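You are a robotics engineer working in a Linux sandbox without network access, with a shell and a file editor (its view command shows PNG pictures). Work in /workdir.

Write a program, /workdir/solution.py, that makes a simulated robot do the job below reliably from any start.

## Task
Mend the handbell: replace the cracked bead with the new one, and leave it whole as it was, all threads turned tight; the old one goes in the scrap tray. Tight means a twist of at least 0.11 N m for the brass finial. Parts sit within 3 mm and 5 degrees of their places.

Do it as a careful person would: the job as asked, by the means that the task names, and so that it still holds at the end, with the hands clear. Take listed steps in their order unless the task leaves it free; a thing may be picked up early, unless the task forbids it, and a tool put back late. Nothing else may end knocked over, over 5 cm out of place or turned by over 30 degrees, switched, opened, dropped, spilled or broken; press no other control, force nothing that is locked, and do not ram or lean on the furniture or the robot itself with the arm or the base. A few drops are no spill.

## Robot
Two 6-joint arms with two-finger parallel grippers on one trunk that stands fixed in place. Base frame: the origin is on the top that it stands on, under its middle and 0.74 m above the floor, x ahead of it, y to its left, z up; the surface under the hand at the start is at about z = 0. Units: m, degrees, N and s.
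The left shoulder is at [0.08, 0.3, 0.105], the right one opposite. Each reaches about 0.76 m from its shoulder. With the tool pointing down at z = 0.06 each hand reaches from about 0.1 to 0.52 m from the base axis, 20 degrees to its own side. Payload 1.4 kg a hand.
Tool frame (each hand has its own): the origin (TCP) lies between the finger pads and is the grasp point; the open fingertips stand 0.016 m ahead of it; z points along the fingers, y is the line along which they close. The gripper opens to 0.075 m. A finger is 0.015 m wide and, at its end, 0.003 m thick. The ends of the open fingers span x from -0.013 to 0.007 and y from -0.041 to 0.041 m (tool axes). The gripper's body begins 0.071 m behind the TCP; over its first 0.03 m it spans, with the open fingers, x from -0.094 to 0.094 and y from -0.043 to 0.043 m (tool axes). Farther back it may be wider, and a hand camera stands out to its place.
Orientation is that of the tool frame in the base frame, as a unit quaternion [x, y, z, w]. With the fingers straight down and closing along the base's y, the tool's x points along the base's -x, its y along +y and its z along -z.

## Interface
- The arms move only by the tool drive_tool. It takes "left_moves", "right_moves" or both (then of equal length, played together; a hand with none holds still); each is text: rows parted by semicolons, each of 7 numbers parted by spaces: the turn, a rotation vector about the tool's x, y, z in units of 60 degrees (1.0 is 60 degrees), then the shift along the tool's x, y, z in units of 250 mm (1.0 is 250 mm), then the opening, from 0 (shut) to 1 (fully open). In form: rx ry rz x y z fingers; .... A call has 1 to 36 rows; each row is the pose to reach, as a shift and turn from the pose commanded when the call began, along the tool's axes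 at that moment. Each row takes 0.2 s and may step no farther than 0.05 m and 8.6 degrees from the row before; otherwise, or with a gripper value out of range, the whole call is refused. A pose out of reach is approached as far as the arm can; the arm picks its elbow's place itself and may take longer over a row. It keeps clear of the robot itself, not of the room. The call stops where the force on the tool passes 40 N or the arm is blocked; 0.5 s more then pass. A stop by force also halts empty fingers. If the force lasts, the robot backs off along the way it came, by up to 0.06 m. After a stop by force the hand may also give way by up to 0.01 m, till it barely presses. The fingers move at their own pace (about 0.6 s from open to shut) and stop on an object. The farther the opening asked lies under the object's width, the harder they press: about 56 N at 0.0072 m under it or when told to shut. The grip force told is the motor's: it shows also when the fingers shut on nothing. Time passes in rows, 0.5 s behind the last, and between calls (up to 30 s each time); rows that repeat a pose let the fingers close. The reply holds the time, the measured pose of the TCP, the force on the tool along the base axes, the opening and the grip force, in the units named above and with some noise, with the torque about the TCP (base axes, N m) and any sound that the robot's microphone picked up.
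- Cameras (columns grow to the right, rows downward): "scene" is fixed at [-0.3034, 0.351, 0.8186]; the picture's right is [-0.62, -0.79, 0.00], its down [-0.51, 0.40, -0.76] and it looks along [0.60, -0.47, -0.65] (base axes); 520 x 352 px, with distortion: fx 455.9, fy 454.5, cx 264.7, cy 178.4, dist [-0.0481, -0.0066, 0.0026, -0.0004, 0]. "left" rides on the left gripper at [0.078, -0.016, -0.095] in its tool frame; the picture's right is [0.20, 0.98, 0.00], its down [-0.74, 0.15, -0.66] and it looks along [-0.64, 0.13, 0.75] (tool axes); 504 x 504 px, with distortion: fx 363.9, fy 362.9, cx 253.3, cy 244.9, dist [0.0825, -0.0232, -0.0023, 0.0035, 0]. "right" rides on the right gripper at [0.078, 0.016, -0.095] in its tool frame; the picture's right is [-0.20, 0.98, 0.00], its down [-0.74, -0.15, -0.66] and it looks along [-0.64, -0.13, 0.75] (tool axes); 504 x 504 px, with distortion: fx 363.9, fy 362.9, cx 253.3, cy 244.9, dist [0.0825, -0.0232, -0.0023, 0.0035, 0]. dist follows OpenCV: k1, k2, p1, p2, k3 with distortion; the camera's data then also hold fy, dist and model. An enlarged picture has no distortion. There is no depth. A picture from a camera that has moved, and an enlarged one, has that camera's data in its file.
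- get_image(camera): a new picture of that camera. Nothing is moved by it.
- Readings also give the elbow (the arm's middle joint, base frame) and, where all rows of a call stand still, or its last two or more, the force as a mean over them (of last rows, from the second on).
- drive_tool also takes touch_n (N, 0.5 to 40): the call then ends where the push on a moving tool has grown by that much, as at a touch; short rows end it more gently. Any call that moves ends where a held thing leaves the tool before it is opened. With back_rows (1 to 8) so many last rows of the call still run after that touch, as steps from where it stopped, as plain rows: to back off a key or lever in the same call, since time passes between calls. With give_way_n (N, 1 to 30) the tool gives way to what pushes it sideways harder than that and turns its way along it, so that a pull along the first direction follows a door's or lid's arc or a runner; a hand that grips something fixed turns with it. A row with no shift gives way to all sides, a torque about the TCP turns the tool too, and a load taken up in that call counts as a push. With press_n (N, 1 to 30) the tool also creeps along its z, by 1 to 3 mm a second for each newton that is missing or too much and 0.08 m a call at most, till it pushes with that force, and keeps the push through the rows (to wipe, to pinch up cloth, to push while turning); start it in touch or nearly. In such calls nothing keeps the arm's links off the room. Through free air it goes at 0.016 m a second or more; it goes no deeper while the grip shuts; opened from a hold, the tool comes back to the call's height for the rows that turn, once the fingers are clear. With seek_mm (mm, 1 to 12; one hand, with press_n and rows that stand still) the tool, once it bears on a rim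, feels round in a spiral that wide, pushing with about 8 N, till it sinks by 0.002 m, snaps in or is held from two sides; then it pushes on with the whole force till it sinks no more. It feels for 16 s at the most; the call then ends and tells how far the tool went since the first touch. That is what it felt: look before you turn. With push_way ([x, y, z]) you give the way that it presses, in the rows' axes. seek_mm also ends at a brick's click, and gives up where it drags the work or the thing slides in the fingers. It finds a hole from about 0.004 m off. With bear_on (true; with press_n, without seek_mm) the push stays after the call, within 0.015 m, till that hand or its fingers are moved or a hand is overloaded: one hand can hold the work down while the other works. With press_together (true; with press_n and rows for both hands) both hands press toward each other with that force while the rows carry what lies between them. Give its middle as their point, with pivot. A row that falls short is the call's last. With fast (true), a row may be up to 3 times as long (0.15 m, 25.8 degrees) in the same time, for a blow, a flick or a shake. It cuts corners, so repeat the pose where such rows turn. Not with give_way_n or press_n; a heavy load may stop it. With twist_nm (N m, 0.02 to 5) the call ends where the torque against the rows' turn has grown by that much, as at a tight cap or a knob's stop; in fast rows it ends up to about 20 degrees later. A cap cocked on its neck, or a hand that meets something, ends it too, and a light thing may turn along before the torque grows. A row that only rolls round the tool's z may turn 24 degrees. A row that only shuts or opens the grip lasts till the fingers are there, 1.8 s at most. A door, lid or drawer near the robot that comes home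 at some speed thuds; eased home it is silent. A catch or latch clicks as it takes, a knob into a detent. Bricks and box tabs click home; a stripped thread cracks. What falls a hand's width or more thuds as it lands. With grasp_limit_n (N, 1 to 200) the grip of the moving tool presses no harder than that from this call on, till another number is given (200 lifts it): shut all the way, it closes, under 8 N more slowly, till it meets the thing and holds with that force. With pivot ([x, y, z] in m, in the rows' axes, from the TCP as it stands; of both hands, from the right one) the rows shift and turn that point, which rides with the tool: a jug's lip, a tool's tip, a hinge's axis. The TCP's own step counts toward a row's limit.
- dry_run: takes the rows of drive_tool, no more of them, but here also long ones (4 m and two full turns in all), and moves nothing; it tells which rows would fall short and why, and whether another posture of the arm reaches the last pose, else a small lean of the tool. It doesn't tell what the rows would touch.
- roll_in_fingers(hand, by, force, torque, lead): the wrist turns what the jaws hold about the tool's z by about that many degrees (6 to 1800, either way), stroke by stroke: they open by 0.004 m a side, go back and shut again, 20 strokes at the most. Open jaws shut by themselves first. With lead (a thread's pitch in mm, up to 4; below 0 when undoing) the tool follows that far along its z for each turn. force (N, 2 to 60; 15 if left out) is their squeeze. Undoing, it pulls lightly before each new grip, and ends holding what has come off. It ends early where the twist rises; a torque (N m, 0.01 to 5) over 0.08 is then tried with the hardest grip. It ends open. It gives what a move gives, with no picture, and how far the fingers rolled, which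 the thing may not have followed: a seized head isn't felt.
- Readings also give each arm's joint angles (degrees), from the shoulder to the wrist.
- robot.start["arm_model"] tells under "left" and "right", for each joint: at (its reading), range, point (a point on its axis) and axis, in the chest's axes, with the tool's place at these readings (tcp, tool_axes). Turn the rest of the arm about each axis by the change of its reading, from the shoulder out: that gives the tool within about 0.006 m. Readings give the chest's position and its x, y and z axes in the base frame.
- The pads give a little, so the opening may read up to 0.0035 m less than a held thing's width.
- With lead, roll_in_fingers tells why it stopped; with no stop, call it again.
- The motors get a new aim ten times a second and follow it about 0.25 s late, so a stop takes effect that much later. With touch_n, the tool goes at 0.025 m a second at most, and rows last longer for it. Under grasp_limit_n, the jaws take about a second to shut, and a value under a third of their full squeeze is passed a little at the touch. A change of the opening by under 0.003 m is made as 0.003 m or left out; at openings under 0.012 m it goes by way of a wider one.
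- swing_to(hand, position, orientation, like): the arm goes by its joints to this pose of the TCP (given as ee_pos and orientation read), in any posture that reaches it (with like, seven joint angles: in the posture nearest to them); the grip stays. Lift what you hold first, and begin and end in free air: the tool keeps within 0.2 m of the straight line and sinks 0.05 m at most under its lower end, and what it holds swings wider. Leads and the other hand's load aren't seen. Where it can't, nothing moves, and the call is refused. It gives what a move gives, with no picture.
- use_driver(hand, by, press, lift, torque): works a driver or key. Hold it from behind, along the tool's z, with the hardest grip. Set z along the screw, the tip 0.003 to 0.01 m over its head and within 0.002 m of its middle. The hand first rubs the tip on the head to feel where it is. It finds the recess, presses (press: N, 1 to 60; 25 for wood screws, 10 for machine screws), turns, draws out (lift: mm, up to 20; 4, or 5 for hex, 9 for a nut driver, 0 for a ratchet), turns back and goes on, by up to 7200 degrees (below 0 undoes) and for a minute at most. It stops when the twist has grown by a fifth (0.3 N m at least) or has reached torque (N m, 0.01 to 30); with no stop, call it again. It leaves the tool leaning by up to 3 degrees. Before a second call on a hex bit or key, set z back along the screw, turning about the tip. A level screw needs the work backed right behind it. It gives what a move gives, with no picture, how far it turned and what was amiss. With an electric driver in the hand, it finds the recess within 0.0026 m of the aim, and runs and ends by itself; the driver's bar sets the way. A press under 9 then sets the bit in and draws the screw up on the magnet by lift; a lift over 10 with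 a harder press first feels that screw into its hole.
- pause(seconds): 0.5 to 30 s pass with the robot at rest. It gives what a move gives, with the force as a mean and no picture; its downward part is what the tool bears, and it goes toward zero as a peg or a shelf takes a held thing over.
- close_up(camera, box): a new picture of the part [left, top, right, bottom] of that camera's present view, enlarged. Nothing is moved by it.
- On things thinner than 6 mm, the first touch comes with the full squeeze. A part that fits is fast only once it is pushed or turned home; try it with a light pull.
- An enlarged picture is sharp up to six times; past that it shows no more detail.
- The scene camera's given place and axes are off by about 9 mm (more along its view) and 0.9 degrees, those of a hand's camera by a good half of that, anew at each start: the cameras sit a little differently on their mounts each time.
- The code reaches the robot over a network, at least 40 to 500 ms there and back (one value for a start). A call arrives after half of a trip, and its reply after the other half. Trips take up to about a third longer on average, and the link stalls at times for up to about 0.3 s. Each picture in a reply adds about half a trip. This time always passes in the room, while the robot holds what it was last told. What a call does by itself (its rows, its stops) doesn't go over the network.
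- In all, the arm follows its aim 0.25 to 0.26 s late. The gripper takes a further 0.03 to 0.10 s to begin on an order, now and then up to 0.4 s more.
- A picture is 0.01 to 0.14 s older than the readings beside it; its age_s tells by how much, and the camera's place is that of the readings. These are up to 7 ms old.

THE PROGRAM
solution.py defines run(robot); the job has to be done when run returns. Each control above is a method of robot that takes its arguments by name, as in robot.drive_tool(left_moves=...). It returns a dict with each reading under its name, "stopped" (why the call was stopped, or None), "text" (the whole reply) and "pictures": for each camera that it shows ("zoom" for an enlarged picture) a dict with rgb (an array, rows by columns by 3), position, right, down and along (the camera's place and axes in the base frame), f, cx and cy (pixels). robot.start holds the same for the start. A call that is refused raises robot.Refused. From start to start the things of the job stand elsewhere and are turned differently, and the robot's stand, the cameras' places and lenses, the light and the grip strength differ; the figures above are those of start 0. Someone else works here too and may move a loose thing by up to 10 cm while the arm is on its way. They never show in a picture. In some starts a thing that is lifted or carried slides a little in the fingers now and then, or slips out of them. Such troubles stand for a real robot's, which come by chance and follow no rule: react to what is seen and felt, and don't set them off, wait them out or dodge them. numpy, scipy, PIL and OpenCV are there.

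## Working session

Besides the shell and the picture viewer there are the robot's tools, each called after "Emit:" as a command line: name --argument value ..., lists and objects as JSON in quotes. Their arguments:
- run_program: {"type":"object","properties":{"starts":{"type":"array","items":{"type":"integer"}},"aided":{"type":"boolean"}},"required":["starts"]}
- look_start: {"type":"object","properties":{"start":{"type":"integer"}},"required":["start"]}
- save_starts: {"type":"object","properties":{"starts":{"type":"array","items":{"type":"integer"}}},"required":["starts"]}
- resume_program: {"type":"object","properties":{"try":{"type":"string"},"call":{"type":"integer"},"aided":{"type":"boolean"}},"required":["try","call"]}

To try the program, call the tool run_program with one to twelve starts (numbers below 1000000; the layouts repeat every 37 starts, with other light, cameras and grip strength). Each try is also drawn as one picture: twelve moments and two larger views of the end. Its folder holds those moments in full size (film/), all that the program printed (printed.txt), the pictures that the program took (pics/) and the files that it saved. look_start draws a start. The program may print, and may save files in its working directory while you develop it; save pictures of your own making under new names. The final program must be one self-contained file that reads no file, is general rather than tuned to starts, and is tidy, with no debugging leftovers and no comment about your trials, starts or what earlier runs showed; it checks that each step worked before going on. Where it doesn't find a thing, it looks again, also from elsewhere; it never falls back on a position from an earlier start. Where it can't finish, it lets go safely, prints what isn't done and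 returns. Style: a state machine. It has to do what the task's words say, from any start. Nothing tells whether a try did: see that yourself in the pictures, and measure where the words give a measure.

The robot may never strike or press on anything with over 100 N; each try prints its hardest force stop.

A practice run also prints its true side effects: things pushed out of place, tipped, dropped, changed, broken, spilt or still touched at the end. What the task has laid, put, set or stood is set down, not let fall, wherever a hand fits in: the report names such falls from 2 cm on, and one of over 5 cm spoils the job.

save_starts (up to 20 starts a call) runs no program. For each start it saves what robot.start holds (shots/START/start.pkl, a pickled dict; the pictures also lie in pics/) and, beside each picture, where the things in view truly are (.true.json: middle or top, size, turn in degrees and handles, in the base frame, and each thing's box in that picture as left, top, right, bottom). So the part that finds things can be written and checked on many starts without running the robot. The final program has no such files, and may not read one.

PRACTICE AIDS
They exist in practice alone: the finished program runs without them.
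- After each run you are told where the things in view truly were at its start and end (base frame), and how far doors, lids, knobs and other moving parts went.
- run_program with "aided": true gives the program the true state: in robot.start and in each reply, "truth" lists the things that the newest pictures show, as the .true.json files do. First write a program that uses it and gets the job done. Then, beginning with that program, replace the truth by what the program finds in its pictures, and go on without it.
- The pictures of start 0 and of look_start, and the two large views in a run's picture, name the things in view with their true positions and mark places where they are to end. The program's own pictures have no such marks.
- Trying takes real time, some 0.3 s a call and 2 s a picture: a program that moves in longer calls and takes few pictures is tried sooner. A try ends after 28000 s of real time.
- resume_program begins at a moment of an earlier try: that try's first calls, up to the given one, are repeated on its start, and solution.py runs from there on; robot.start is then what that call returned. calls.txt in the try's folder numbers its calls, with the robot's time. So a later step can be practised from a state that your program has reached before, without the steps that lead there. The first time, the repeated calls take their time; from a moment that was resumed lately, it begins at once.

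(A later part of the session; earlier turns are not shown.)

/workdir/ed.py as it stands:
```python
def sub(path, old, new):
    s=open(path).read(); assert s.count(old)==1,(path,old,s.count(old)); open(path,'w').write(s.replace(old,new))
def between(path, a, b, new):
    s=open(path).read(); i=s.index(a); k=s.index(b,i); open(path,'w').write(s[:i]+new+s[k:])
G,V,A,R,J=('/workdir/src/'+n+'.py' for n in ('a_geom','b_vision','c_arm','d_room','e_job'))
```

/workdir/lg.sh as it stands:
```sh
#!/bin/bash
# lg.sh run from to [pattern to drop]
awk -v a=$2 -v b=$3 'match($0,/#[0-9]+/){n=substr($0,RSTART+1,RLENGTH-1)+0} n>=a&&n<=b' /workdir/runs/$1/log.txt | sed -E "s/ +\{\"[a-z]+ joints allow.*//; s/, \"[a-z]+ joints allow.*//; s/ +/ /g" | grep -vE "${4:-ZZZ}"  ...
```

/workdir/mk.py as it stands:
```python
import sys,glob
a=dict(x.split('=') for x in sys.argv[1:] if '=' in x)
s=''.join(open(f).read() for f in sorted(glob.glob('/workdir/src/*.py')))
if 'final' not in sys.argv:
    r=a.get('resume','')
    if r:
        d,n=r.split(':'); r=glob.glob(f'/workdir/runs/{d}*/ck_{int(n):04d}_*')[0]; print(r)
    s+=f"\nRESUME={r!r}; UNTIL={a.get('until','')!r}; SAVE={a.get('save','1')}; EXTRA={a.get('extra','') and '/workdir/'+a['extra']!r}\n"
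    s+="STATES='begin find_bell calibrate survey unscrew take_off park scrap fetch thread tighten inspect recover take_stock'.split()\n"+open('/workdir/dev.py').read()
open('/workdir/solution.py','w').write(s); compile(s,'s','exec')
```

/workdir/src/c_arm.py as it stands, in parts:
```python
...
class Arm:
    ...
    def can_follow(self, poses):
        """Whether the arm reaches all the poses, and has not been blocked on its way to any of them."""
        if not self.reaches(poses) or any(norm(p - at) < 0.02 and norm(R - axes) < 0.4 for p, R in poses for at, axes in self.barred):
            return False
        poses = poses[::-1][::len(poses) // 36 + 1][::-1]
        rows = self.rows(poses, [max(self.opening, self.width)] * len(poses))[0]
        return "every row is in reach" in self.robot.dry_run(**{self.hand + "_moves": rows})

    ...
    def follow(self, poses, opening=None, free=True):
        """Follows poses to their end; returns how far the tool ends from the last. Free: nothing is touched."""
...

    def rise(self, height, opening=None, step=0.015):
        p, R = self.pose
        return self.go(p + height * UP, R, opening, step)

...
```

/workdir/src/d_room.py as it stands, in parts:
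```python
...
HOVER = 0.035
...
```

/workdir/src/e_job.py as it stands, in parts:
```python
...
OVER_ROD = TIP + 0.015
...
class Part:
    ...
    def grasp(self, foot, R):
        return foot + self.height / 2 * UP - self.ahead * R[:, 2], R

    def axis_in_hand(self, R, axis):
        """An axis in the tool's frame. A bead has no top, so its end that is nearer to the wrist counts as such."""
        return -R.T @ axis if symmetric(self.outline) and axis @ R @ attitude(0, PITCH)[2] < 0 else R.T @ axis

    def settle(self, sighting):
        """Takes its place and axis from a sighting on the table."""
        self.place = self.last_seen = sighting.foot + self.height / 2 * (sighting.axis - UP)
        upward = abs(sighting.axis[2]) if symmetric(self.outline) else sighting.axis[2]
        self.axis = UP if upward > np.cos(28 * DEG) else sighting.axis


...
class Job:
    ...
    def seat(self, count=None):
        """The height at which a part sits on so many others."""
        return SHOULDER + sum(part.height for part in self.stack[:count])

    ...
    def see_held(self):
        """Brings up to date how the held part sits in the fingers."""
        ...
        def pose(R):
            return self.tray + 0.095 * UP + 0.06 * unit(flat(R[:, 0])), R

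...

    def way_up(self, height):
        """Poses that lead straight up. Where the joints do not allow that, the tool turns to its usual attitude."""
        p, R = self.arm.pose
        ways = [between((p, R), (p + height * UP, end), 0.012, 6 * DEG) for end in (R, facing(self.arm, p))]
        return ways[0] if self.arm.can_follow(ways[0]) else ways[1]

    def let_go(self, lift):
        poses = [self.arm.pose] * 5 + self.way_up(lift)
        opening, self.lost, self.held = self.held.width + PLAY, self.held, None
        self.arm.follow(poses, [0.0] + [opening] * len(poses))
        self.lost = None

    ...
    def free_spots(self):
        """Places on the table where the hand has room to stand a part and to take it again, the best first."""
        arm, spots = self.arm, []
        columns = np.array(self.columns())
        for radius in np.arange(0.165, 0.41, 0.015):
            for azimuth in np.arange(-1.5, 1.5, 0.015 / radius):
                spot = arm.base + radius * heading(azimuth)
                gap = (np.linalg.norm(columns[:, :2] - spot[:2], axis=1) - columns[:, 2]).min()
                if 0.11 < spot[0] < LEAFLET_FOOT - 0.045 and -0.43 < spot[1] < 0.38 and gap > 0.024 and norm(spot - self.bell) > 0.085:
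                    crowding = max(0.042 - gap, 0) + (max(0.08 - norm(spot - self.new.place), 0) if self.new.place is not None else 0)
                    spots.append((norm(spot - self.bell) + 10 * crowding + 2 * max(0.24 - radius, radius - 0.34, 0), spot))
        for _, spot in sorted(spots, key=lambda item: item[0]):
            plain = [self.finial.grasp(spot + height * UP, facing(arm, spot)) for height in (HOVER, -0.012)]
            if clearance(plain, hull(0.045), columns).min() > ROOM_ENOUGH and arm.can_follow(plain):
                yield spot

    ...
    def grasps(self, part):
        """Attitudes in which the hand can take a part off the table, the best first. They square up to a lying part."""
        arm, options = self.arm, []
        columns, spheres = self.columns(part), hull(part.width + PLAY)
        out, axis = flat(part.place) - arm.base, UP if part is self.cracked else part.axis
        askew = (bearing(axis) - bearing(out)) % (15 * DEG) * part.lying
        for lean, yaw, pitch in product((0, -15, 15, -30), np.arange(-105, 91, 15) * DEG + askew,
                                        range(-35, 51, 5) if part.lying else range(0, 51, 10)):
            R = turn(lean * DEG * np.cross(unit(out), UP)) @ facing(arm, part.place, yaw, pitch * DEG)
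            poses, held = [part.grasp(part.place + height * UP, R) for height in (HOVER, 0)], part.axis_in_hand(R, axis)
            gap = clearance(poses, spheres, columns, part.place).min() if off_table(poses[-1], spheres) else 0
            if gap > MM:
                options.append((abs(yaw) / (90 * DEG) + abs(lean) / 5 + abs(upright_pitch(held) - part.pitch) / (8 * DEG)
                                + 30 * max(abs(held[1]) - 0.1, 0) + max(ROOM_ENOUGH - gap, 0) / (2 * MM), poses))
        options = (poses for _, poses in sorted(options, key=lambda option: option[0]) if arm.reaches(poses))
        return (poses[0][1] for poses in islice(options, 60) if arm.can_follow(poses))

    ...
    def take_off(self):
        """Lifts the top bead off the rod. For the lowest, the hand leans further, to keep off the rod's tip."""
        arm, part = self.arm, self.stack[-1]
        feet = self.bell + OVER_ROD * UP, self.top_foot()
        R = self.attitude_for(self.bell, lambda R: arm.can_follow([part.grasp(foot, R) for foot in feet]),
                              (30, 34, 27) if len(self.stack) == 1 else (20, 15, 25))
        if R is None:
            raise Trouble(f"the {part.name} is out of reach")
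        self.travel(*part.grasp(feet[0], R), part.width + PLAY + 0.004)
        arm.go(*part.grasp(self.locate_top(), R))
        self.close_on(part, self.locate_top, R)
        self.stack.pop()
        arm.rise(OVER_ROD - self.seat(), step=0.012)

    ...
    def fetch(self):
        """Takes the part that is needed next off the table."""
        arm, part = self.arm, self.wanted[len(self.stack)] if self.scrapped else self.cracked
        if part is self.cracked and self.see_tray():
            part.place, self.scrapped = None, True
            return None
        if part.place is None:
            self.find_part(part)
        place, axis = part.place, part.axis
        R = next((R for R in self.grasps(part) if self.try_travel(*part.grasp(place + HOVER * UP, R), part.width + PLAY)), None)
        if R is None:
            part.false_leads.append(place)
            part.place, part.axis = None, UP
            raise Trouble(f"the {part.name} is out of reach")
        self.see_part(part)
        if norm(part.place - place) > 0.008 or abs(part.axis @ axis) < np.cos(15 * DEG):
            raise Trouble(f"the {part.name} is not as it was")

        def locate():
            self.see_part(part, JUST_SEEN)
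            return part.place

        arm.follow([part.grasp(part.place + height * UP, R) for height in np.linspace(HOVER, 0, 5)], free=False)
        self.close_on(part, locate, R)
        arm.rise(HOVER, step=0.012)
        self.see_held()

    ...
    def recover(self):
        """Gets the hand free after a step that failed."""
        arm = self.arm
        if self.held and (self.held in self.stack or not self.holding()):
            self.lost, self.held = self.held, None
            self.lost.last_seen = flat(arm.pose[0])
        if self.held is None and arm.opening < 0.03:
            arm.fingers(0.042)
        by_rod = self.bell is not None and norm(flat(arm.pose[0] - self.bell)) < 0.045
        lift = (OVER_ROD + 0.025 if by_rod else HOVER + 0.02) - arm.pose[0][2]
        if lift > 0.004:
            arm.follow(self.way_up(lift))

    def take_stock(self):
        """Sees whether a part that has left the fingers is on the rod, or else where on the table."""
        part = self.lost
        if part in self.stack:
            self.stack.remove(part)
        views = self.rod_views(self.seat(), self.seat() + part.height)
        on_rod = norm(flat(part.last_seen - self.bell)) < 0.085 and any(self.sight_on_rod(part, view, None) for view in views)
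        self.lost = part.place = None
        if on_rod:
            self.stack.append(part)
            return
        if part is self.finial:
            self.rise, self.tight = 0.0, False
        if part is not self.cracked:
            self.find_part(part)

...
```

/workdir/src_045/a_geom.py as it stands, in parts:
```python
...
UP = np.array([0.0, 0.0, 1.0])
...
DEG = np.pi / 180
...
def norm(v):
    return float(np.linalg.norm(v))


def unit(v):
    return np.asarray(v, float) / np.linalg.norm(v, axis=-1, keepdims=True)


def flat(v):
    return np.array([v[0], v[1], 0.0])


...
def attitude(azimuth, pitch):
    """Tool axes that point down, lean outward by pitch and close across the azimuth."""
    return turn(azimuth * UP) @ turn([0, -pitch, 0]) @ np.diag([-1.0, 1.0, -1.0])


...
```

Emit:
run_program --starts '[19,2,4,6,8,12,13,15]' --aided true

```text
start 19: the program ran to its end; ended at 862 s after 592 calls; force stops 0; side effects: none; picture: runs/046_start19/film.png
truly, at the start (base frame, m): brass bell middle [0.251, -0.084, 0.077], turned -123.0 degrees; new bead middle [0.195, -0.042, 0.012], turned -84.0 degrees; green barrel bead middle [0.251, -0.084, 0.108], turned -123.0 degrees; orange faceted bead middle [0.251, -0.084, 0.128], turned -123.0 degrees; brass finial middle [0.251, -0.084, 0.158], turned -123.0 degrees; cracked bead middle [0.251, -0.084, 0.074], turned -123.0 degrees; teal stone middle [0.37, 0.495, 0.009], turned -90.0 degrees; pink bead stock jar middle [0.63, -0.36, 0.054], turned -81.0 degrees; white stone middle [0.305, 0.495, 0.007], turned -90.0 degrees; red stone middle [0.24, 0.495, 0.009], turned -90.0 degrees; blue stone middle [0.37, 0.555, 0.008], turned -90.0 degrees; leaflet middle [0.526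, 0.034, 0.133], turned -94.0 degrees; scrap tray middle [0.34, 0.037, 0.012], turned -6.0 degrees; red stone middle [0.305, 0.555, 0.009], turned -90.0 degrees; white stone middle [0.24, 0.555, 0.007], turned -90.0 degrees
truly, at the end (base frame, m): brass bell middle [0.246, -0.091, 0.077], turned -127.0 degrees; new bead middle [0.246, -0.091, 0.074], turned -92.0 degrees; green barrel bead middle [0.246, -0.091, 0.108], turned -127.0 degrees; orange faceted bead middle [0.246, -0.091, 0.128], turned -130.0 degrees; silver fluted bead middle [0.246, -0.091, 0.141], turned -134.0 degrees; brass finial middle [0.246, -0.091, 0.158], turned -52.0 degrees; cracked bead middle [0.341, 0.039, 0.016], turned -147.0 degrees; scrap top [0.34, 0.037, 0.004], turned -6.0 degrees; teal stone middle [0.37, 0.495, 0.009], turned -90.0 degrees; white stone middle [0.305, 0.495, 0.007], turned -90.0 degrees; red stone middle [0.24, 0.495, 0.009], turned -90.0 degrees; blue stone middle [0.37, 0.555, 0.008], turned -90.0 degrees; leaflet middle [0.526, 0.034, 0.133], turned -94.0 degrees; scrap tray middle [0.34, 0.037, 0.012], turned -6.0 degrees; red stone middle [0.305, 0.555, 0.009], turned -90.0 degrees; white stone middle [0.24, 0.555, 0.007], turned -90.0 degrees
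#324 fetch: the new bead is not where it was
tight 0.08 [0.14, 0.19, 0.16, 0.23, 0.27, 0.27, 0.28, 0.33] grip 59.2
rise 0.22 troubles 1
The bell is mended.
calls 592 t 862 cpu 34 last inspect

start 2: the program ran to its end; ended at 462 s after 430 calls; force stops 0; side effects: none; picture: runs/046_start2/film.png
truly, at the start (base frame, m): brass bell middle [0.168, -0.027, 0.077], turned 4.0 degrees; new bead middle [0.26, -0.129, 0.012], turned -34.0 degrees; silver fluted bead middle [0.168, -0.027, 0.091], turned 4.0 degrees; green barrel bead middle [0.168, -0.027, 0.108], turned 4.0 degrees; orange faceted bead middle [0.168, -0.027, 0.128], turned 4.0 degrees; silver fluted bead middle [0.168, -0.027, 0.141], turned 4.0 degrees; brass finial middle [0.168, -0.027, 0.158], turned 4.0 degrees; cracked bead middle [0.168, -0.027, 0.074], turned 4.0 degrees; scrap top [0.127, 0.141, 0.004], turned -45.0 degrees; leaflet middle [0.447, 0.126, 0.133], turned -54.0 degrees; scrap tray middle [0.127, 0.141, 0.012], turned -45.0 degrees; pink bead stock jar middle [0.771, -0.092, 0.054], turned -36.0 degrees
truly, at the end (base frame, m): brass bell middle [0.175, -0.026, 0.077], turned 4.0 degrees; new bead middle [0.176, -0.026, 0.074], turned -7.0 degrees; silver fluted bead middle [0.237, -0.1, 0.005], turned -17.0 degrees; green barrel bead middle [0.267, -0.218, 0.013], turned -44.0 degrees; orange faceted bead middle [0.182, -0.134, 0.008], turned -9.0 degrees; silver fluted bead middle [0.112, 0.036, 0.005], turned 20.0 degrees; brass finial middle [0.257, -0.042, 0.012], turned 16.0 degrees; cracked bead middle [0.126, 0.149, 0.016], turned 17.0 degrees; scrap top [0.127, 0.141, 0.004], turned -45.0 degrees; leaflet middle [0.447, 0.126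, 0.133], turned -54.0 degrees; scrap tray middle [0.127, 0.141, 0.012], turned -45.0 degrees
#383 fetch: the right arm fell short
#385 recover: the right arm fell short
#387 recover: the right arm fell short
#389 recover: the right arm fell short
#391 recover: the right arm fell short
#393 recover: the right arm fell short
#395 recover: the right arm fell short
#397 recover: the right arm fell short
#399 recover: the right arm fell short
#401 recover: the right arm fell short
#403 recover: the right arm fell short
Giving up: the right arm fell short.
#405 recover: the right arm fell short
Not done: the lower silver bead is not on the rod; the green bead is not on the rod; the orange bead is not on the rod; the upper silver bead is not on the rod; the finial is not on the rod; the finial is not tight.
calls 430 t 462 cpu 16 last recover

start 4: the program ran to its end; ended at 912 s after 700 calls; force stops 0; side effects: none; picture: runs/046_start4/film.png
truly, at the start (base frame, m): brass bell middle [0.319, -0.358, 0.077], turned -107.0 degrees; new bead middle [0.237, -0.369, 0.012], turned -58.0 degrees; silver fluted bead middle [0.319, -0.358, 0.091], turned -107.0 degrees; green barrel bead middle [0.319, -0.358, 0.108], turned -107.0 degrees; orange faceted bead middle [0.319, -0.358, 0.128], turned -107.0 degrees; silver fluted bead middle [0.319, -0.358, 0.141], turned -107.0 degrees; brass finial middle [0.319, -0.358, 0.158], turned -107.0 degrees; cracked bead middle [0.319, -0.358, 0.074], turned -107.0 degrees; scrap top [0.311, -0.165, 0.004], turned -172.0 degrees; teal stone middle [0.37, 0.295, 0.009], turned -90.0 degrees; leaflet middle [0.519, -0.244, 0.133], turned -82.0 degrees; blue stone middle [0.37, 0.355, 0.008], turned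 -90.0 degrees; scrap tray middle [0.311, -0.165, 0.012], turned -172.0 degrees; leaflet middle [0.594, 0.54, 0.133], turned -90.0 degrees
truly, at the end (base frame, m): brass bell middle [0.309, -0.357, 0.077], turned -108.0 degrees; new bead middle [0.309, -0.357, 0.074], turned -20.0 degrees; silver fluted bead middle [0.309, -0.357, 0.091], turned -111.0 degrees; green barrel bead middle [0.309, -0.357, 0.108], turned -116.0 degrees; orange faceted bead middle [0.309, -0.356, 0.128], turned -113.0 degrees; silver fluted bead middle [0.309, -0.357, 0.141], turned -102.0 degrees; brass finial middle [0.309, -0.357, 0.158], turned -93.0 degrees; cracked bead middle [0.313, -0.164, 0.016], turned -65.0 degrees; scrap top [0.311, -0.165, 0.004], turned -173.0 degrees; teal stone middle [0.37, 0.295, 0.009], turned -90.0 degrees; blue stone middle [0.37, 0.355, 0.008], turned -90.0 degrees; scrap tray middle [0.311, -0.165, 0.012], turned -173.0 degrees; leaflet middle [0.519, -0.244, 0.133], turned -82.0 degrees; leaflet middle [0.594, 0.54, 0.133], turned -90.0 degrees
tight 0.07 [0.1, 0.19, 0.19, 0.23, 0.28, 0.29] grip 59.8
rise 0.12 troubles 0
The bell is mended.
calls 700 t 912 cpu 37 last inspect

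start 6: the program ran to its end; ended at 840 s after 595 calls; force stops 0; side effects: none; picture: runs/046_start6/film.png
truly, at the start (base frame, m): brass bell middle [0.242, -0.097, 0.077], turned -57.0 degrees; new bead middle [0.224, -0.218, 0.012], turned -80.0 degrees; silver fluted bead middle [0.242, -0.097, 0.091], turned -57.0 degrees; green barrel bead middle [0.242, -0.097, 0.108], turned -57.0 degrees; orange faceted bead middle [0.242, -0.097, 0.128], turned -57.0 degrees; silver fluted bead middle [0.242, -0.097, 0.141], turned -57.0 degrees; brass finial middle [0.242, -0.097, 0.158], turned -57.0 degrees; cracked bead middle [0.242, -0.097, 0.074], turned -57.0 degrees; scrap top [0.24, 0.16, 0.004], turned -90.0 degrees; teal stone middle [0.27, 0.395, 0.009], turned -90.0 degrees; scrap tray middle [0.24, 0.16, 0.012], turned -90.0 degrees; leaflet middle [0.452, -0.106, 0.133], turned -80.0 degrees; pink bead stock jar middle [0.53, -0.46, 0.054], turned -81.0 degrees; leaflet middle [0.494, 0.64, 0.133], turned -90.0 degrees
truly, at the end (base frame, m): brass bell middle [0.232, -0.1, 0.077], turned -72.0 degrees; new bead middle [0.232, -0.1, 0.074], turned -57.0 degrees; silver fluted bead middle [0.232, -0.1, 0.091], turned -72.0 degrees; green barrel bead middle [0.232, -0.1, 0.108], turned -76.0 degrees; orange faceted bead middle [0.232, -0.1, 0.128], turned -81.0 degrees; silver fluted bead middle [0.233, -0.1, 0.141], turned -92.0 degrees; brass finial middle [0.232, -0.1, 0.158], turned -37.0 degrees; cracked bead middle [0.25, 0.159, 0.018], turned -47.0 degrees; scrap top [0.24, 0.16, 0.004], turned -90.0 degrees; teal stone middle [0.27, 0.395, 0.009], turned -90.0 degrees; scrap tray middle [0.24, 0.16, 0.012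], turned -90.0 degrees; leaflet middle [0.452, -0.106, 0.133], turned -80.0 degrees; pink bead stock jar middle [0.53, -0.46, 0.054], turned -81.0 degrees; leaflet middle [0.494, 0.64, 0.133], turned -90.0 degrees
tight 0.09 [0.19, 0.23, 0.27, 0.3, 0.25, 0.22, 0.33, 0.37] grip 50.2
rise 0.11 troubles 0
The bell is mended.
calls 595 t 840 cpu 29 last inspect

start 8: the program ran to its end; ended at 830 s after 587 calls; force stops 0; side effects: none; picture: runs/046_start8/film.png
truly, at the start (base frame, m): brass bell middle [0.165, -0.074, 0.077], turned -73.0 degrees; new bead middle [0.237, -0.087, 0.012], turned -56.0 degrees; silver fluted bead middle [0.165, -0.074, 0.091], turned -73.0 degrees; green barrel bead middle [0.165, -0.074, 0.108], turned -73.0 degrees; orange faceted bead middle [0.165, -0.074, 0.128], turned -73.0 degrees; silver fluted bead middle [0.165, -0.074, 0.141], turned -73.0 degrees; brass finial middle [0.165, -0.074, 0.158], turned -73.0 degrees; cracked bead middle [0.165, -0.074, 0.074], turned -73.0 degrees; scrap top [0.34, 0.11, 0.004], turned -90.0 degrees; teal stone middle [0.37, 0.345, 0.009], turned -90.0 degrees; white stone middle [0.305, 0.345, 0.007], turned -90.0 degrees; blue stone middle [0.37, 0.405, 0.008], turned -90.0 degrees; red stone middle [0.305, 0.405, 0.009], turned -90.0 degrees; leaflet middle [0.546, -0.168, 0.133], turned -94.0 degrees; red stone middle [0.24, 0.345, 0.009], turned -90.0 degrees; scrap tray middle [0.34, 0.11, 0.012], turned -90.0 degrees
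truly, at the end (base frame, m): brass bell middle [0.162, -0.078, 0.077], turned -76.0 degrees; new bead middle [0.161, -0.078, 0.074], turned -42.0 degrees; silver fluted bead middle [0.162, -0.078, 0.091], turned -77.0 degrees; green barrel bead middle [0.162, -0.078, 0.108], turned -77.0 degrees; orange faceted bead middle [0.162, -0.078, 0.128], turned -76.0 degrees; silver fluted bead middle [0.162, -0.078, 0.141], turned -78.0 degrees; brass finial middle [0.162, -0.078, 0.158], turned -6.0 degrees; cracked bead middle [0.351, 0.119, 0.018], turned -92.0 degrees; scrap top [0.34, 0.11, 0.004], turned -90.0 degrees; teal stone middle [0.37, 0.345, 0.009], turned -90.0 degrees; white stone middle [0.305, 0.345, 0.007], turned -90.0 degrees; blue stone middle [0.37, 0.405, 0.008], turned -90.0 degrees; red stone middle [0.305, 0.405, 0.009], turned -90.0 degrees; red stone middle [0.24, 0.345, 0.009], turned -90.0 degrees; scrap tray middle [0.34, 0.11, 0.012], turned -90.0 degrees; leaflet middle [0.546, -0.168, 0.133], turned -94.0 degrees
tight 0.06 [0.32, 0.33] grip 56.0
rise 0.06 troubles 0
The bell is mended.
calls 587 t 830 cpu 26 last inspect

start 12: the program ran to its end; ended at 817 s after 576 calls; force stops 0; side effects: none; picture: runs/046_start12/film.png
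truly, at the start (base frame, m): brass bell middle [0.267, -0.19, 0.077], turned -112.0 degrees; new bead middle [0.241, -0.372, 0.012], turned -69.0 degrees; green barrel bead middle [0.267, -0.19, 0.108], turned -112.0 degrees; orange faceted bead middle [0.267, -0.19, 0.128], turned -112.0 degrees; brass finial middle [0.267, -0.19, 0.158], turned -112.0 degrees; cracked bead middle [0.267, -0.19, 0.074], turned -112.0 degrees; scrap top [0.29, 0.01, 0.004], turned -90.0 degrees; leaflet middle [0.429, -0.312, 0.133], turned -90.0 degrees; blue stone middle [0.32, 0.305, 0.008], turned -90.0 degrees; teal stone middle [0.32, 0.245, 0.009], turned -90.0 degrees; red stone middle [0.255, 0.305, 0.009], turned -90.0 degrees; white stone middle [0.19, 0.305, 0.007], turned -90.0 degrees; leaflet middle [0.544, 0.49, 0.133], turned -90.0 degrees; gilt collar middle [0.283, 0.49, 0.019], turned -90.0 degrees; scrap tray middle [0.29, 0.01, 0.012], turned -90.0 degrees
truly, at the end (base frame, m): brass bell middle [0.26, -0.192, 0.077], turned -123.0 degrees; new bead middle [0.26, -0.192, 0.074], turned -11.0 degrees; green barrel bead middle [0.26, -0.192, 0.108], turned -135.0 degrees; orange faceted bead middle [0.26, -0.192, 0.128], turned -122.0 degrees; silver fluted bead middle [0.26, -0.192, 0.141], turned -125.0 degrees; brass finial middle [0.26, -0.192, 0.158], turned -76.0 degrees; cracked bead middle [0.292, 0.012, 0.016], turned -88.0 degrees; scrap top [0.29, 0.01, 0.004], turned -90.0 degrees; blue stone middle [0.32, 0.305, 0.008], turned -90.0 degrees; teal stone middle [0.32, 0.245, 0.009], turned -90.0 degrees; leaflet middle [0.429, -0.312, 0.133], turned -90.0 degrees; red stone middle [0.255, 0.305, 0.009], turned -90.0 degrees; white stone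 middle [0.19, 0.305, 0.007], turned -90.0 degrees; leaflet middle [0.544, 0.49, 0.133], turned -90.0 degrees; gilt collar middle [0.283, 0.49, 0.019], turned -90.0 degrees; scrap tray middle [0.29, 0.01, 0.012], turned -90.0 degrees
#358 fetch: the green bead is not where it was
tight 0.08 [0.19, 0.21, 0.21, 0.25, 0.32, 0.24, 0.32, 0.31] grip 52.1
rise 0.07 troubles 1
The bell is mended.
calls 576 t 817 cpu 33 last inspect

start 13: the program ran to its end; ended at 828 s after 593 calls; force stops 0; side effects: none; picture: runs/046_start13/film.png
truly, at the start (base frame, m): brass bell middle [0.357, -0.206, 0.077], turned -87.0 degrees; new bead middle [0.412, -0.276, 0.012], turned -72.0 degrees; silver fluted bead middle [0.357, -0.206, 0.091], turned -87.0 degrees; green barrel bead middle [0.357, -0.206, 0.108], turned -87.0 degrees; orange faceted bead middle [0.357, -0.206, 0.128], turned -87.0 degrees; silver fluted bead middle [0.357, -0.206, 0.141], turned -87.0 degrees; brass finial middle [0.357, -0.206, 0.158], turned -87.0 degrees; cracked bead middle [0.357, -0.206, 0.074], turned -87.0 degrees; scrap top [0.213, -0.079, 0.004], turned 72.0 degrees; teal stone middle [0.32, 0.295, 0.009], turned -90.0 degrees; blue stone middle [0.32, 0.355, 0.008], turned -90.0 degrees; white stone middle [0.255, 0.295, 0.007], turned -90.0 degrees; leaflet middle [0.551, -0.135, 0.133], turned -89.0 degrees; leaflet middle [0.544, 0.54, 0.133], turned -90.0 degrees; gilt collar middle [0.283, 0.54, 0.019], turned -90.0 degrees; scrap tray middle [0.213, -0.079, 0.012], turned 72.0 degrees
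truly, at the end (base frame, m): brass bell middle [0.346, -0.209, 0.077], turned -93.0 degrees; new bead middle [0.347, -0.209, 0.074], turned -65.0 degrees; silver fluted bead middle [0.347, -0.21, 0.091], turned -96.0 degrees; green barrel bead middle [0.346, -0.209, 0.108], turned -91.0 degrees; orange faceted bead middle [0.346, -0.209, 0.128], turned -93.0 degrees; silver fluted bead middle [0.346, -0.209, 0.141], turned -96.0 degrees; brass finial middle [0.346, -0.209, 0.158], turned -35.0 degrees; cracked bead middle [0.221, -0.073, 0.016], turned -46.0 degrees; scrap top [0.213, -0.079, 0.004], turned 72.0 degrees; teal stone middle [0.32, 0.295, 0.009], turned -90.0 degrees; blue stone middle [0.32, 0.355, 0.008], turned -90.0 degrees; white stone middle [0.255, 0.295, 0.007], turned -90.0 degrees; scrap tray middle [0.213, -0.079, 0.012], turned 72.0 degrees; red stone middle [0.19, 0.295, 0.009], turned -90.0 degrees; white stone middle [0.19, 0.355, 0.007], turned -90.0 degrees; leaflet middle [0.544, 0.54, 0.133], turned -90.0 degrees
tight 0.09 [0.17, 0.15, 0.19, 0.24, 0.25, 0.26, 0.34, 0.31] grip 51.3
rise 0.14 troubles 0
The bell is mended.
calls 593 t 828 cpu 28 last inspect

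start 15: the program ran to its end; ended at 1083 s after 601 calls; force stops 0; side effects: none; picture: runs/046_start15/film.png
truly, at the start (base frame, m): brass bell middle [0.314, -0.095, 0.077], turned 178.0 degrees; new bead middle [0.3, -0.19, 0.012], turned -123.0 degrees; silver fluted bead middle [0.314, -0.095, 0.091], turned 178.0 degrees; green barrel bead middle [0.314, -0.095, 0.108], turned 178.0 degrees; orange faceted bead middle [0.314, -0.095, 0.128], turned 178.0 degrees; silver fluted bead middle [0.314, -0.095, 0.141], turned 178.0 degrees; brass finial middle [0.314, -0.095, 0.158], turned 178.0 degrees; cracked bead middle [0.314, -0.095, 0.074], turned 178.0 degrees; scrap top [0.33, 0.093, 0.004], turned 64.0 degrees; teal stone middle [0.42, 0.445, 0.009], turned -90.0 degrees; white stone middle [0.355, 0.445, 0.007], turned -90.0 degrees; red stone middle [0.29, 0.445, 0.009], turned -90.0 degrees; blue stone middle [0.42, 0.505, 0.008], turned -90.0 degrees; scrap tray middle [0.33, 0.093, 0.012], turned 64.0 degrees; red stone middle [0.355, 0.505, 0.009], turned -90.0 degrees; white stone middle [0.29, 0.505, 0.007], turned -90.0 degrees
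truly, at the end (base frame, m): brass bell middle [0.309, -0.1, 0.077], turned 172.0 degrees; new bead middle [0.309, -0.1, 0.074], turned -100.0 degrees; silver fluted bead middle [0.309, -0.1, 0.091], turned 161.0 degrees; green barrel bead middle [0.309, -0.1, 0.108], turned 176.0 degrees; orange faceted bead middle [0.309, -0.1, 0.128], turned 170.0 degrees; silver fluted bead middle [0.309, -0.1, 0.141], turned 175.0 degrees; brass finial middle [0.309, -0.1, 0.158], turned -137.0 degrees; cracked bead middle [0.335, 0.098, 0.016], turned -166.0 degrees; scrap top [0.33, 0.093, 0.004], turned 64.0 degrees; teal stone middle [0.42, 0.445, 0.009], turned -90.0 degrees; white stone middle [0.355, 0.445, 0.007], turned -90.0 degrees; red stone middle [0.29, 0.445, 0.009], turned -90.0 degrees; blue stone middle [0.42, 0.505, 0.008], turned -90.0 degrees; scrap tray middle [0.33, 0.093, 0.012], turned 64.0 degrees; red stone middle [0.355, 0.505, 0.009], turned -90.0 degrees; white stone middle [0.29, 0.505, 0.007], turned -90.0 degrees
tight 0.08 [0.1, 0.16, 0.17, 0.18, 0.23, 0.26, 0.31, 0.31] grip 55.9
rise 0.13 troubles 0
The bell is mended.
calls 601 t 1083 cpu 29 last inspect
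```

```bash
cd /workdir; W=210 ./lg.sh 046_start2 366 431
```

```text
 #366 fit goldx2 d[ 1.1 -0.9 -0.2] axis[-0.7 -0.7] n262 share 0.83 0.83
 #368 drive r 15 p[174.3 -25.4 191.6] w41.2 F[-1.6 -4.2 -3.4] Tz0.02 
 #369 fit purplex1 d[ 0.7 -1.1 0.1] axis[0.1 0.1] n162 share 0.86 0.81
== #369 fetch t=426 held=None stack=1
 #371 drive r 3 p[174. -25.7 191.7] w33.2 F[-1.5 -3.6 -3.3] Tz0.00 
 #373 drive r 9 p[ 127.2 -104.5 52.1] w33.2 F[3.1 2.9 1.9] Tz0.05 
 #374 fit silverx1 d[-0.6 -0.6 0.4] axis[-0. -0.] n123 share 0.93 0.94
 part lower silver bead [ 133.7 -103.8 0.4] err[2.7 1.2 0.4] tilt 0 yaw 5.0
 #375 drive r 6 p[ 126.7 -110.5 18. ] w33.2 F[-0.9 -0.6 13.8] Tz0.02 
 #376 fit silverx1 d[0.3 0. 0.4] axis[-0. 0.] n133 share 0.99 1.00
 part lower silver bead [ 133.9 -103.7 0.4] err[2.9 1.3 0.4] tilt 0 yaw 5.0
 #377 drive r 2 p[ 126.3 -110.2 18.1] w33.2 F[-0.4 -0.4 12.3] Tz-0.17 
 #378 fit silverx1 d[-0.5 0.3 0.5] axis[-0. 0.] n130 share 0.98 0.99
 part lower silver bead [ 133.5 -103.4 0.5] err[2.5 1.6 0.5] tilt 0 yaw 5.0
 #379 drive r 2 p[ 126.2 -110.3 18.2] w33.2 F[-0.4 -0.3 11.3] Tz-0.15 
 #380 fit silverx1 d[-0. 0. 0.5] axis[ 0. -0.] n133 share 0.99 1.00
 part lower silver bead [ 133.4 -103.4 0.5] err[2.4 1.6 0.5] tilt 0 yaw 5.0
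 #381 drive r 2 p[ 126.4 -110. 18.2] w33.2 F[-1.5 -5.2 8.3] Tz-0.16 
 #382 drive r 3 {'grasp_limit_n': 25} p[ 126.4 -108.5 18.1] w18.9 F[-0.3 -1.7 10. ] Tz-0.01 
 #383 drive r 4 p[ 127.5 -108. 26.5] w18.9 F[-0.3 0.8 -3.2] Tz-0.07 {'right hand out of reach, approached as far as the arm can': "row 2 (row 2: the arm would meet the robot's body; short by 0.014 m and 0.0 deg
!! trouble the right arm fell short
== #383 recover t=439 held=lower silver bead stack=1
 #384 dry ["row 1, 2, 3 (row 1: the arm would meet the robot's body; short by 0.01 m and 0.0 degrees; another posture of t"]
 #385 drive r 4 p[ 127.4 -108.3 26.5] w18.9 F[ 0. 0.4 -3.7] Tz-0.03 {'right hand out of reach, approached as far as the arm can': "row 1 (row 1: the arm would meet the robot's body; short by 0.011 m and 0.0 deg
!! trouble the right arm fell short
== #385 recover t=440 held=lower silver bead stack=1
 #386 dry ["row 1, 2, 3 (row 1: the arm would meet the robot's body; short by 0.01 m and 0.0 degrees; another posture of t"]
 #387 drive r 4 p[ 127.5 -108.2 26.6] w18.9 F[-0.1 1.1 -2.7] Tz-0.05 {'right hand out of reach, approached as far as the arm can': "row 1 (row 1: the arm would meet the robot's body; short by 0.01 m and 0.0 deg
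!! trouble the right arm fell short
== #387 recover t=441 held=lower silver bead stack=1
 #388 dry ["row 1 (row 1: the arm would meet the robot's body; short by 0.01 m and 0.0 degrees; another posture of the arm"]
 #389 drive r 4 p[ 127.5 -108.2 26.7] w18.9 F[ 0.3 1.3 -2.3] Tz-0.04 {'right hand out of reach, approached as far as the arm can': "row 1 (row 1: the arm would meet the robot's body; short by 0.01 m and 0.0 deg
!! trouble the right arm fell short
== #389 recover t=442 held=lower silver bead stack=1
 #390 dry ["row 1, 2, 3 (row 1: the arm would meet the robot's body; short by 0.01 m and 0.0 degrees; another posture of t"]
 #391 drive r 4 p[ 127.5 -108.1 26.7] w18.9 F[-0.2 0.7 -3.6] Tz-0.05 {'right hand out of reach, approached as far as the arm can': "row 1 (row 1: the arm would meet the robot's body; short by 0.01 m and 0.0 deg
!! trouble the right arm fell short
== #391 recover t=442 held=lower silver bead stack=1
 #392 dry ["row 1, 2, 3 (row 1: the arm would meet the robot's body; short by 0.01 m and 0.0 degrees; another posture of t"]
 #393 drive r 4 p[ 127.6 -108.1 26.8] w18.9 F[ 1. 1. -2.1] Tz-0.02 {'right hand out of reach, approached as far as the arm can': "row 1 (row 1: the arm would meet the robot's body; short by 0.009 m and 0.0 degr
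!! trouble the right arm fell short
== #393 recover t=443 held=lower silver bead stack=1
 #394 dry ["row 1, 2, 3 (row 1: the arm would meet the robot's body; short by 0.01 m and 0.0 degrees; another posture of t"]
 #395 drive r 4 p[ 127.6 -108. 26.8] w18.9 F[ 0.5 1. -2.5] Tz-0.02 {'right hand out of reach, approached as far as the arm can': "row 1 (row 1: the arm would meet the robot's body; short by 0.01 m and 0.0 degre
!! trouble the right arm fell short
== #395 recover t=444 held=lower silver bead stack=1
 #396 dry ["row 1, 2, 3 (row 1: the arm would meet the robot's body; short by 0.01 m and 0.0 degrees; another posture of t"]
 #397 drive r 4 p[ 127.6 -108. 26.9] w18.9 F[ 0.4 1.7 -2.2] Tz-0.05 {'right hand out of reach, approached as far as the arm can': "row 1 (row 1: the arm would meet the robot's body; short by 0.01 m and 0.0 degr
!! trouble the right arm fell short
== #397 recover t=445 held=lower silver bead stack=1
 #398 dry ["row 1, 2, 3 (row 1: the arm would meet the robot's body; short by 0.01 m and 0.0 degrees; another posture of t"]
 #399 drive r 4 p[ 127.6 -107.9 27. ] w18.9 F[-0.1 0.7 -1.4] Tz-0.04 {'right hand out of reach, approached as far as the arm can': "row 1 (row 1: the arm would meet the robot's body; short by 0.01 m and 0.0 deg
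!! trouble the right arm fell short
== #399 recover t=446 held=lower silver bead stack=1
 #400 dry ["row 1, 2, 3 (row 1: the arm would meet the robot's body; short by 0.01 m and 0.0 degrees; another posture of t"]
 #401 drive r 4 p[ 127.6 -107.9 27. ] w18.9 F[ 0.5 0.2 -2.9] Tz-0.03 {'right hand out of reach, approached as far as the arm can': "row 1 (row 1: the arm would meet the robot's body; short by 0.01 m and 0.0 deg
!! trouble the right arm fell short
== #401 recover t=447 held=lower silver bead stack=1
 #402 dry ["row 1, 2, 3 (row 1: the arm would meet the robot's body; short by 0.01 m and 0.0 degrees; another posture of t"]
 #403 drive r 4 p[ 127.6 -107.9 27. ] w18.9 F[-0.7 2.1 -0.9] Tz-0.01 {'right hand out of reach, approached as far as the arm can': "row 1 (row 1: the arm would meet the robot's body; short by 0.011 m and 0.0 de
!! trouble the right arm fell short
== #403 recover t=448 held=lower silver bead stack=1
 #404 dry ["row 1, 2, 3 (row 1: the arm would meet the robot's body; short by 0.01 m and 0.0 degrees; another posture of t"]
 #405 drive r 4 p[ 127.8 -107.8 27.3] w18.9 F[ 0.6 0.5 -2.2] Tz-0.04 {'right hand out of reach, approached as far as the arm can': "row 1 (row 1: the arm would meet the robot's body; short by 0.01 m and 0.0 deg
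!! trouble the right arm fell short
== #405 park t=449 held=lower silver bead stack=1
 #413 dry ["row 1 (row 1: the arm would meet the robot's body; short by 0.022 m and 0.0 degrees; another posture of the ar"]
 #414 dry ["row 1 (row 1: the arm would meet the robot's body; short by 0.023 m and 0.0 degrees; another posture of the ar"]
 #415 dry ["row 1 (row 1: the arm would meet the robot's body; short by 0.024 m and 0.0 degrees; another posture of the ar"]
 #416 dry ["row 1 (row 1: the arm would meet the robot's body; short by 0.022 m and 0.0 degrees; another posture of the ar"]
 #417 dry ["row 1 (row 1: the arm would meet the robot's body; short by 0.023 m and 0.0 degrees; another posture of the ar"]
 #418 dry ["row 1 (row 1: the arm would meet the robot's body; short by 0.024 m and 0.0 degrees; another posture of the ar"]
 #420 drive r 7 p[ 232.5 -103.3 52.9] w18.9 F[-3.2 -3.2 -1.9] Tz0.07 
 #421 fit silverx1 d[0.2 0.2 0.1] axis[-0.1 0.5] n80 share 0.92 0.93
 held lower silver bead [-1.7 -0. 19.7] pitch 19 roll -0 err[ 3.7 -1.7 -0.1] tilt 0 yaw -16.0
 #423 drive r 4 p[ 232.4 -102.3 21.9] w18.9 F[0.7 1.5 2.2] Tz0.04 
 #424 drive r 4 p[ 231.2 -102.6 17.6] w18.9 F[-4.6 -5.7 5.3] Tz-0.01 
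 #426 drive r 9 p[ 233.3 -102.3 52.3] w33.8 F[ 0.4 0.1 -3.5] Tz0.02 
 #427 fit silverx1 d[-0.8 0. -0.1] axis[-0.4 -0. ] n127 share 0.96 0.97
 errors [ 0. 0.7 -2.8 0.7 2.6 2.2 -0. 0.4 0.2] [ 2.7 11.5 -3.6] [ 0.8 0.3 -0.2]
 #428 fit silverx1 d[-0.5 0.4 0.1] axis[-0. -0.] n129 share 0.96 0.96
 part lower silver bead [240.5 -99.9 0.1] err[3.5 0.1 0.1] tilt 0 yaw -17.0
== #428 recover t=458 held=None stack=1
== #428 recover t=458 held=None stack=1
 #430 drive r 13 p[ 309.2 -295.4 213.4] w33.8 F[-1.3 0.2 -2.5] Tz-0.07 
```

```bash
cd /workdir && ls runs/046_start2 | grep -v -E "^(fit|raw|ck)_"; ls runs/046_start2/film; sed -n 380,390p runs/046_start2/calls.txt | cut -c1-400
```

```text
calls.txt
film
film.png
fits.pkl
log.txt
pics
printed.txt
solution.py
00_0s.png
01_23s.png
02_42s.png
03_65s.png
04_91s.png
05_119s.png
06_142s.png
07_198s.png
08_256s.png
09_315s.png
10_390s.png
11_462s.png
380 434.8 s close_up
381 435.9 s drive_tool
382 437.9 s drive_tool
383 438.9 s drive_tool
384 439.0 s dry_run
385 439.8 s drive_tool
386 439.9 s dry_run
387 440.7 s drive_tool
388 440.8 s dry_run
389 441.6 s drive_tool
390 441.7 s dry_run
```

```bash
cd /workdir && cat > e47.py <<'E'
from ed import *
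between(J,'    def way_up(self, height):','    def let_go(','''    def by_rod(self):
        return self.bell is not None and norm(flat(self.arm.pose[0] - self.bell)) < 0.045

    def way_up(self, height):
        """Poses that lead straight up. If that cannot be, they lean off the arm's base or turn to the usual attitude."""
        arm, (p, R) = self.arm, self.arm.pose
        slants = [0] if self.by_rod() else [0, 0.25, 0.5]
        ways = [between((p, R), (p + height * (UP + slant * unit(flat(p) - arm.base)), end), 0.012, 6 * DEG)
                for end in (R, facing(arm, p)) for slant in slants]
        return next(filter(arm.can_follow, ways), ways[0])

''')
sub(J,'''        arm.rise(HOVER, step=0.012)
        self.see_held()''','''        arm.follow(self.way_up(HOVER))
        self.see_held()''')
sub(J,'''        arm.rise(OVER_ROD - self.seat(), step=0.012)''','''        arm.follow(self.way_up(OVER_ROD - self.seat()))''')
between(A,'    def rise(self, height','    def settle(','')
between(J,'        by_rod = self.bell is not None','    def take_stock(','''        lift = (OVER_ROD + 0.025 if self.by_rod() else HOVER + 0.02) - arm.pose[0][2]
        if lift > 0.004:
            with suppress(Trouble):
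                arm.follow(self.way_up(lift))

''')
sub(J,'''            plain = [self.finial.grasp(spot + height * UP, facing(arm, spot)) for height in (HOVER, -0.012)]
''','''            plain = [self.finial.grasp(spot + height * UP - inward * unit(spot - arm.base), facing(arm, spot))
                     for inward, height in ((0, HOVER), (0, -0.012), (0.012, HOVER / 2), (0.012, HOVER))]
''')
sub(J,'''            poses, held = [part.grasp(part.place + height * UP, R) for height in (HOVER, 0)], part.axis_in_hand(R, axis)
''','''            poses = [part.grasp(part.place + height * UP, R) for height in (HOVER, HOVER / 2, 0)]
            held = part.axis_in_hand(R, axis)
''')
E
python e47.py && grep -n "\.rise(" src/*.py x*.py; python mk.py resume=046_start2:369 until=thread2
```

```text
x4.py:30:arm.rise(0.04)
x6.py:20:    arm.rise(0.014,step=0.004); L('T up',tr())
x7.py:16:            arm.rise(0.035); snap(part,j.held_pose()[0],prior(0.7*MM,1.5*MM))
x7.py:24:        L('!!',t); j.held=None; arm.fingers(0.04); arm.rise(0.04)
/workdir/runs/046_start2/ck_0369_fetch.pkl
```

```bash
cd /workdir && python - <<'E'
from ed import *
sub(J,'''        if lift > 0.004:
            with suppress(Trouble):
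                arm.follow(self.way_up(lift))
''','''        if lift > 0.004 and arm.can_follow(way := self.way_up(lift)):
            arm.follow(way)
''')
E
python mk.py resume=046_start2:369 until=thread2
```

```text
/workdir/runs/046_start2/ck_0369_fetch.pkl
```

Emit:
resume_program --try "046_start2" --call 369 --aided true

```text
start 2: the program ran to its end; ended at 462 s after 41 calls; force stops 0; side effects: bl green is still touched; picture: runs/047_start2/film.png
truly, at the start (base frame, m): brass bell middle [0.168, -0.027, 0.077], turned 4.0 degrees; new bead middle [0.26, -0.129, 0.012], turned -34.0 degrees; silver fluted bead middle [0.168, -0.027, 0.091], turned 4.0 degrees; green barrel bead middle [0.168, -0.027, 0.108], turned 4.0 degrees; orange faceted bead middle [0.168, -0.027, 0.128], turned 4.0 degrees; silver fluted bead middle [0.168, -0.027, 0.141], turned 4.0 degrees; brass finial middle [0.168, -0.027, 0.158], turned 4.0 degrees; cracked bead middle [0.168, -0.027, 0.074], turned 4.0 degrees; scrap top [0.127, 0.141, 0.004], turned -45.0 degrees; leaflet middle [0.447, 0.126, 0.133], turned -54.0 degrees; scrap tray middle [0.127, 0.141, 0.012], turned -45.0 degrees; pink bead stock jar middle [0.771, -0.092, 0.054], turned -36.0 degrees
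truly, at the end (base frame, m): brass bell middle [0.175, -0.026, 0.077], turned 4.0 degrees; new bead middle [0.175, -0.026, 0.074], turned -7.0 degrees; silver fluted bead middle [0.175, -0.026, 0.091], turned 3.0 degrees; green barrel bead middle [0.268, -0.217, 0.048], turned -44.0 degrees; orange faceted bead middle [0.182, -0.134, 0.008], turned -9.0 degrees; silver fluted bead middle [0.112, 0.036, 0.005], turned 20.0 degrees; brass finial middle [0.257, -0.042, 0.012], turned 16.0 degrees; cracked bead middle [0.126, 0.149, 0.016], turned 17.0 degrees; scrap top [0.127, 0.141, 0.004], turned -45.0 degrees; leaflet middle [0.447, 0.126, 0.133], turned -54.0 degrees; scrap tray middle [0.127, 0.141, 0.012], turned -45.0 degrees
calls 410 t 462 cpu 1 last thread
```

```bash
cd /workdir && W=130 ./lg.sh 047_start2 380 390; python mk.py save=1; rm -rf src_047; cp -r src src_047; du -sh runs; df -h /workdir | tail -1
```

```text
 #380 fit silverx1 d[0. 0. 0.4] axis[0. 0.] n133 share 0.99 1.00
 part lower silver bead [ 134.1 -103.6 0.4] err[3.1 1.4 0.4] tilt 0 yaw 5.0
 #381 drive r 2 p[ 126.3 -110.3 18.1] w33.2 F[-2.3 -2.5 14.9] Tz-0.02 
 #382 drive r 3 {'grasp_limit_n': 25} p[ 127.5 -109.5 18.2] w18.9 F[-1.7 -5.2 12.4] Tz-0.02 
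 #383 dry ["row 1, 2, 3 (row 1: the arm would meet the robot's body; short by 0.005 m and 0.0 degrees; another posture of "]
 #385 drive r 5 p[ 131.7 -101. 52.8] w18.9 F[-1. -0.5 -2.7] Tz0.05 
 #386 fit silverx1 d[0.2 0.3 0.2] axis[-0.1 0. ] n86 share 0.98 0.96
 held lower silver bead [-2.2 -0.1 20. ] pitch 19 roll 0 err[2.8 2.1 0.8] tilt 0 yaw 4.0
== #386 thread t=440 held=lower silver bead stack=1
 #389 drive r 10 p[171.4 -29.1 188.2] w18.9 F[-2.6 -4.7 -3.2] Tz0.03 
 #390 fit silverx1 d[-0.2 -0.3 0.1] axis[-0.1 0.4] n84 share 0.95 0.96
 held lower silver bead [-1.9 -0. 19.8] pitch 20 roll 0 err[ 5.6 0.6 -0.1] tilt 0 yaw 2.0
15G	runs
/dev/vda        252G   16G   66G  20% /
```

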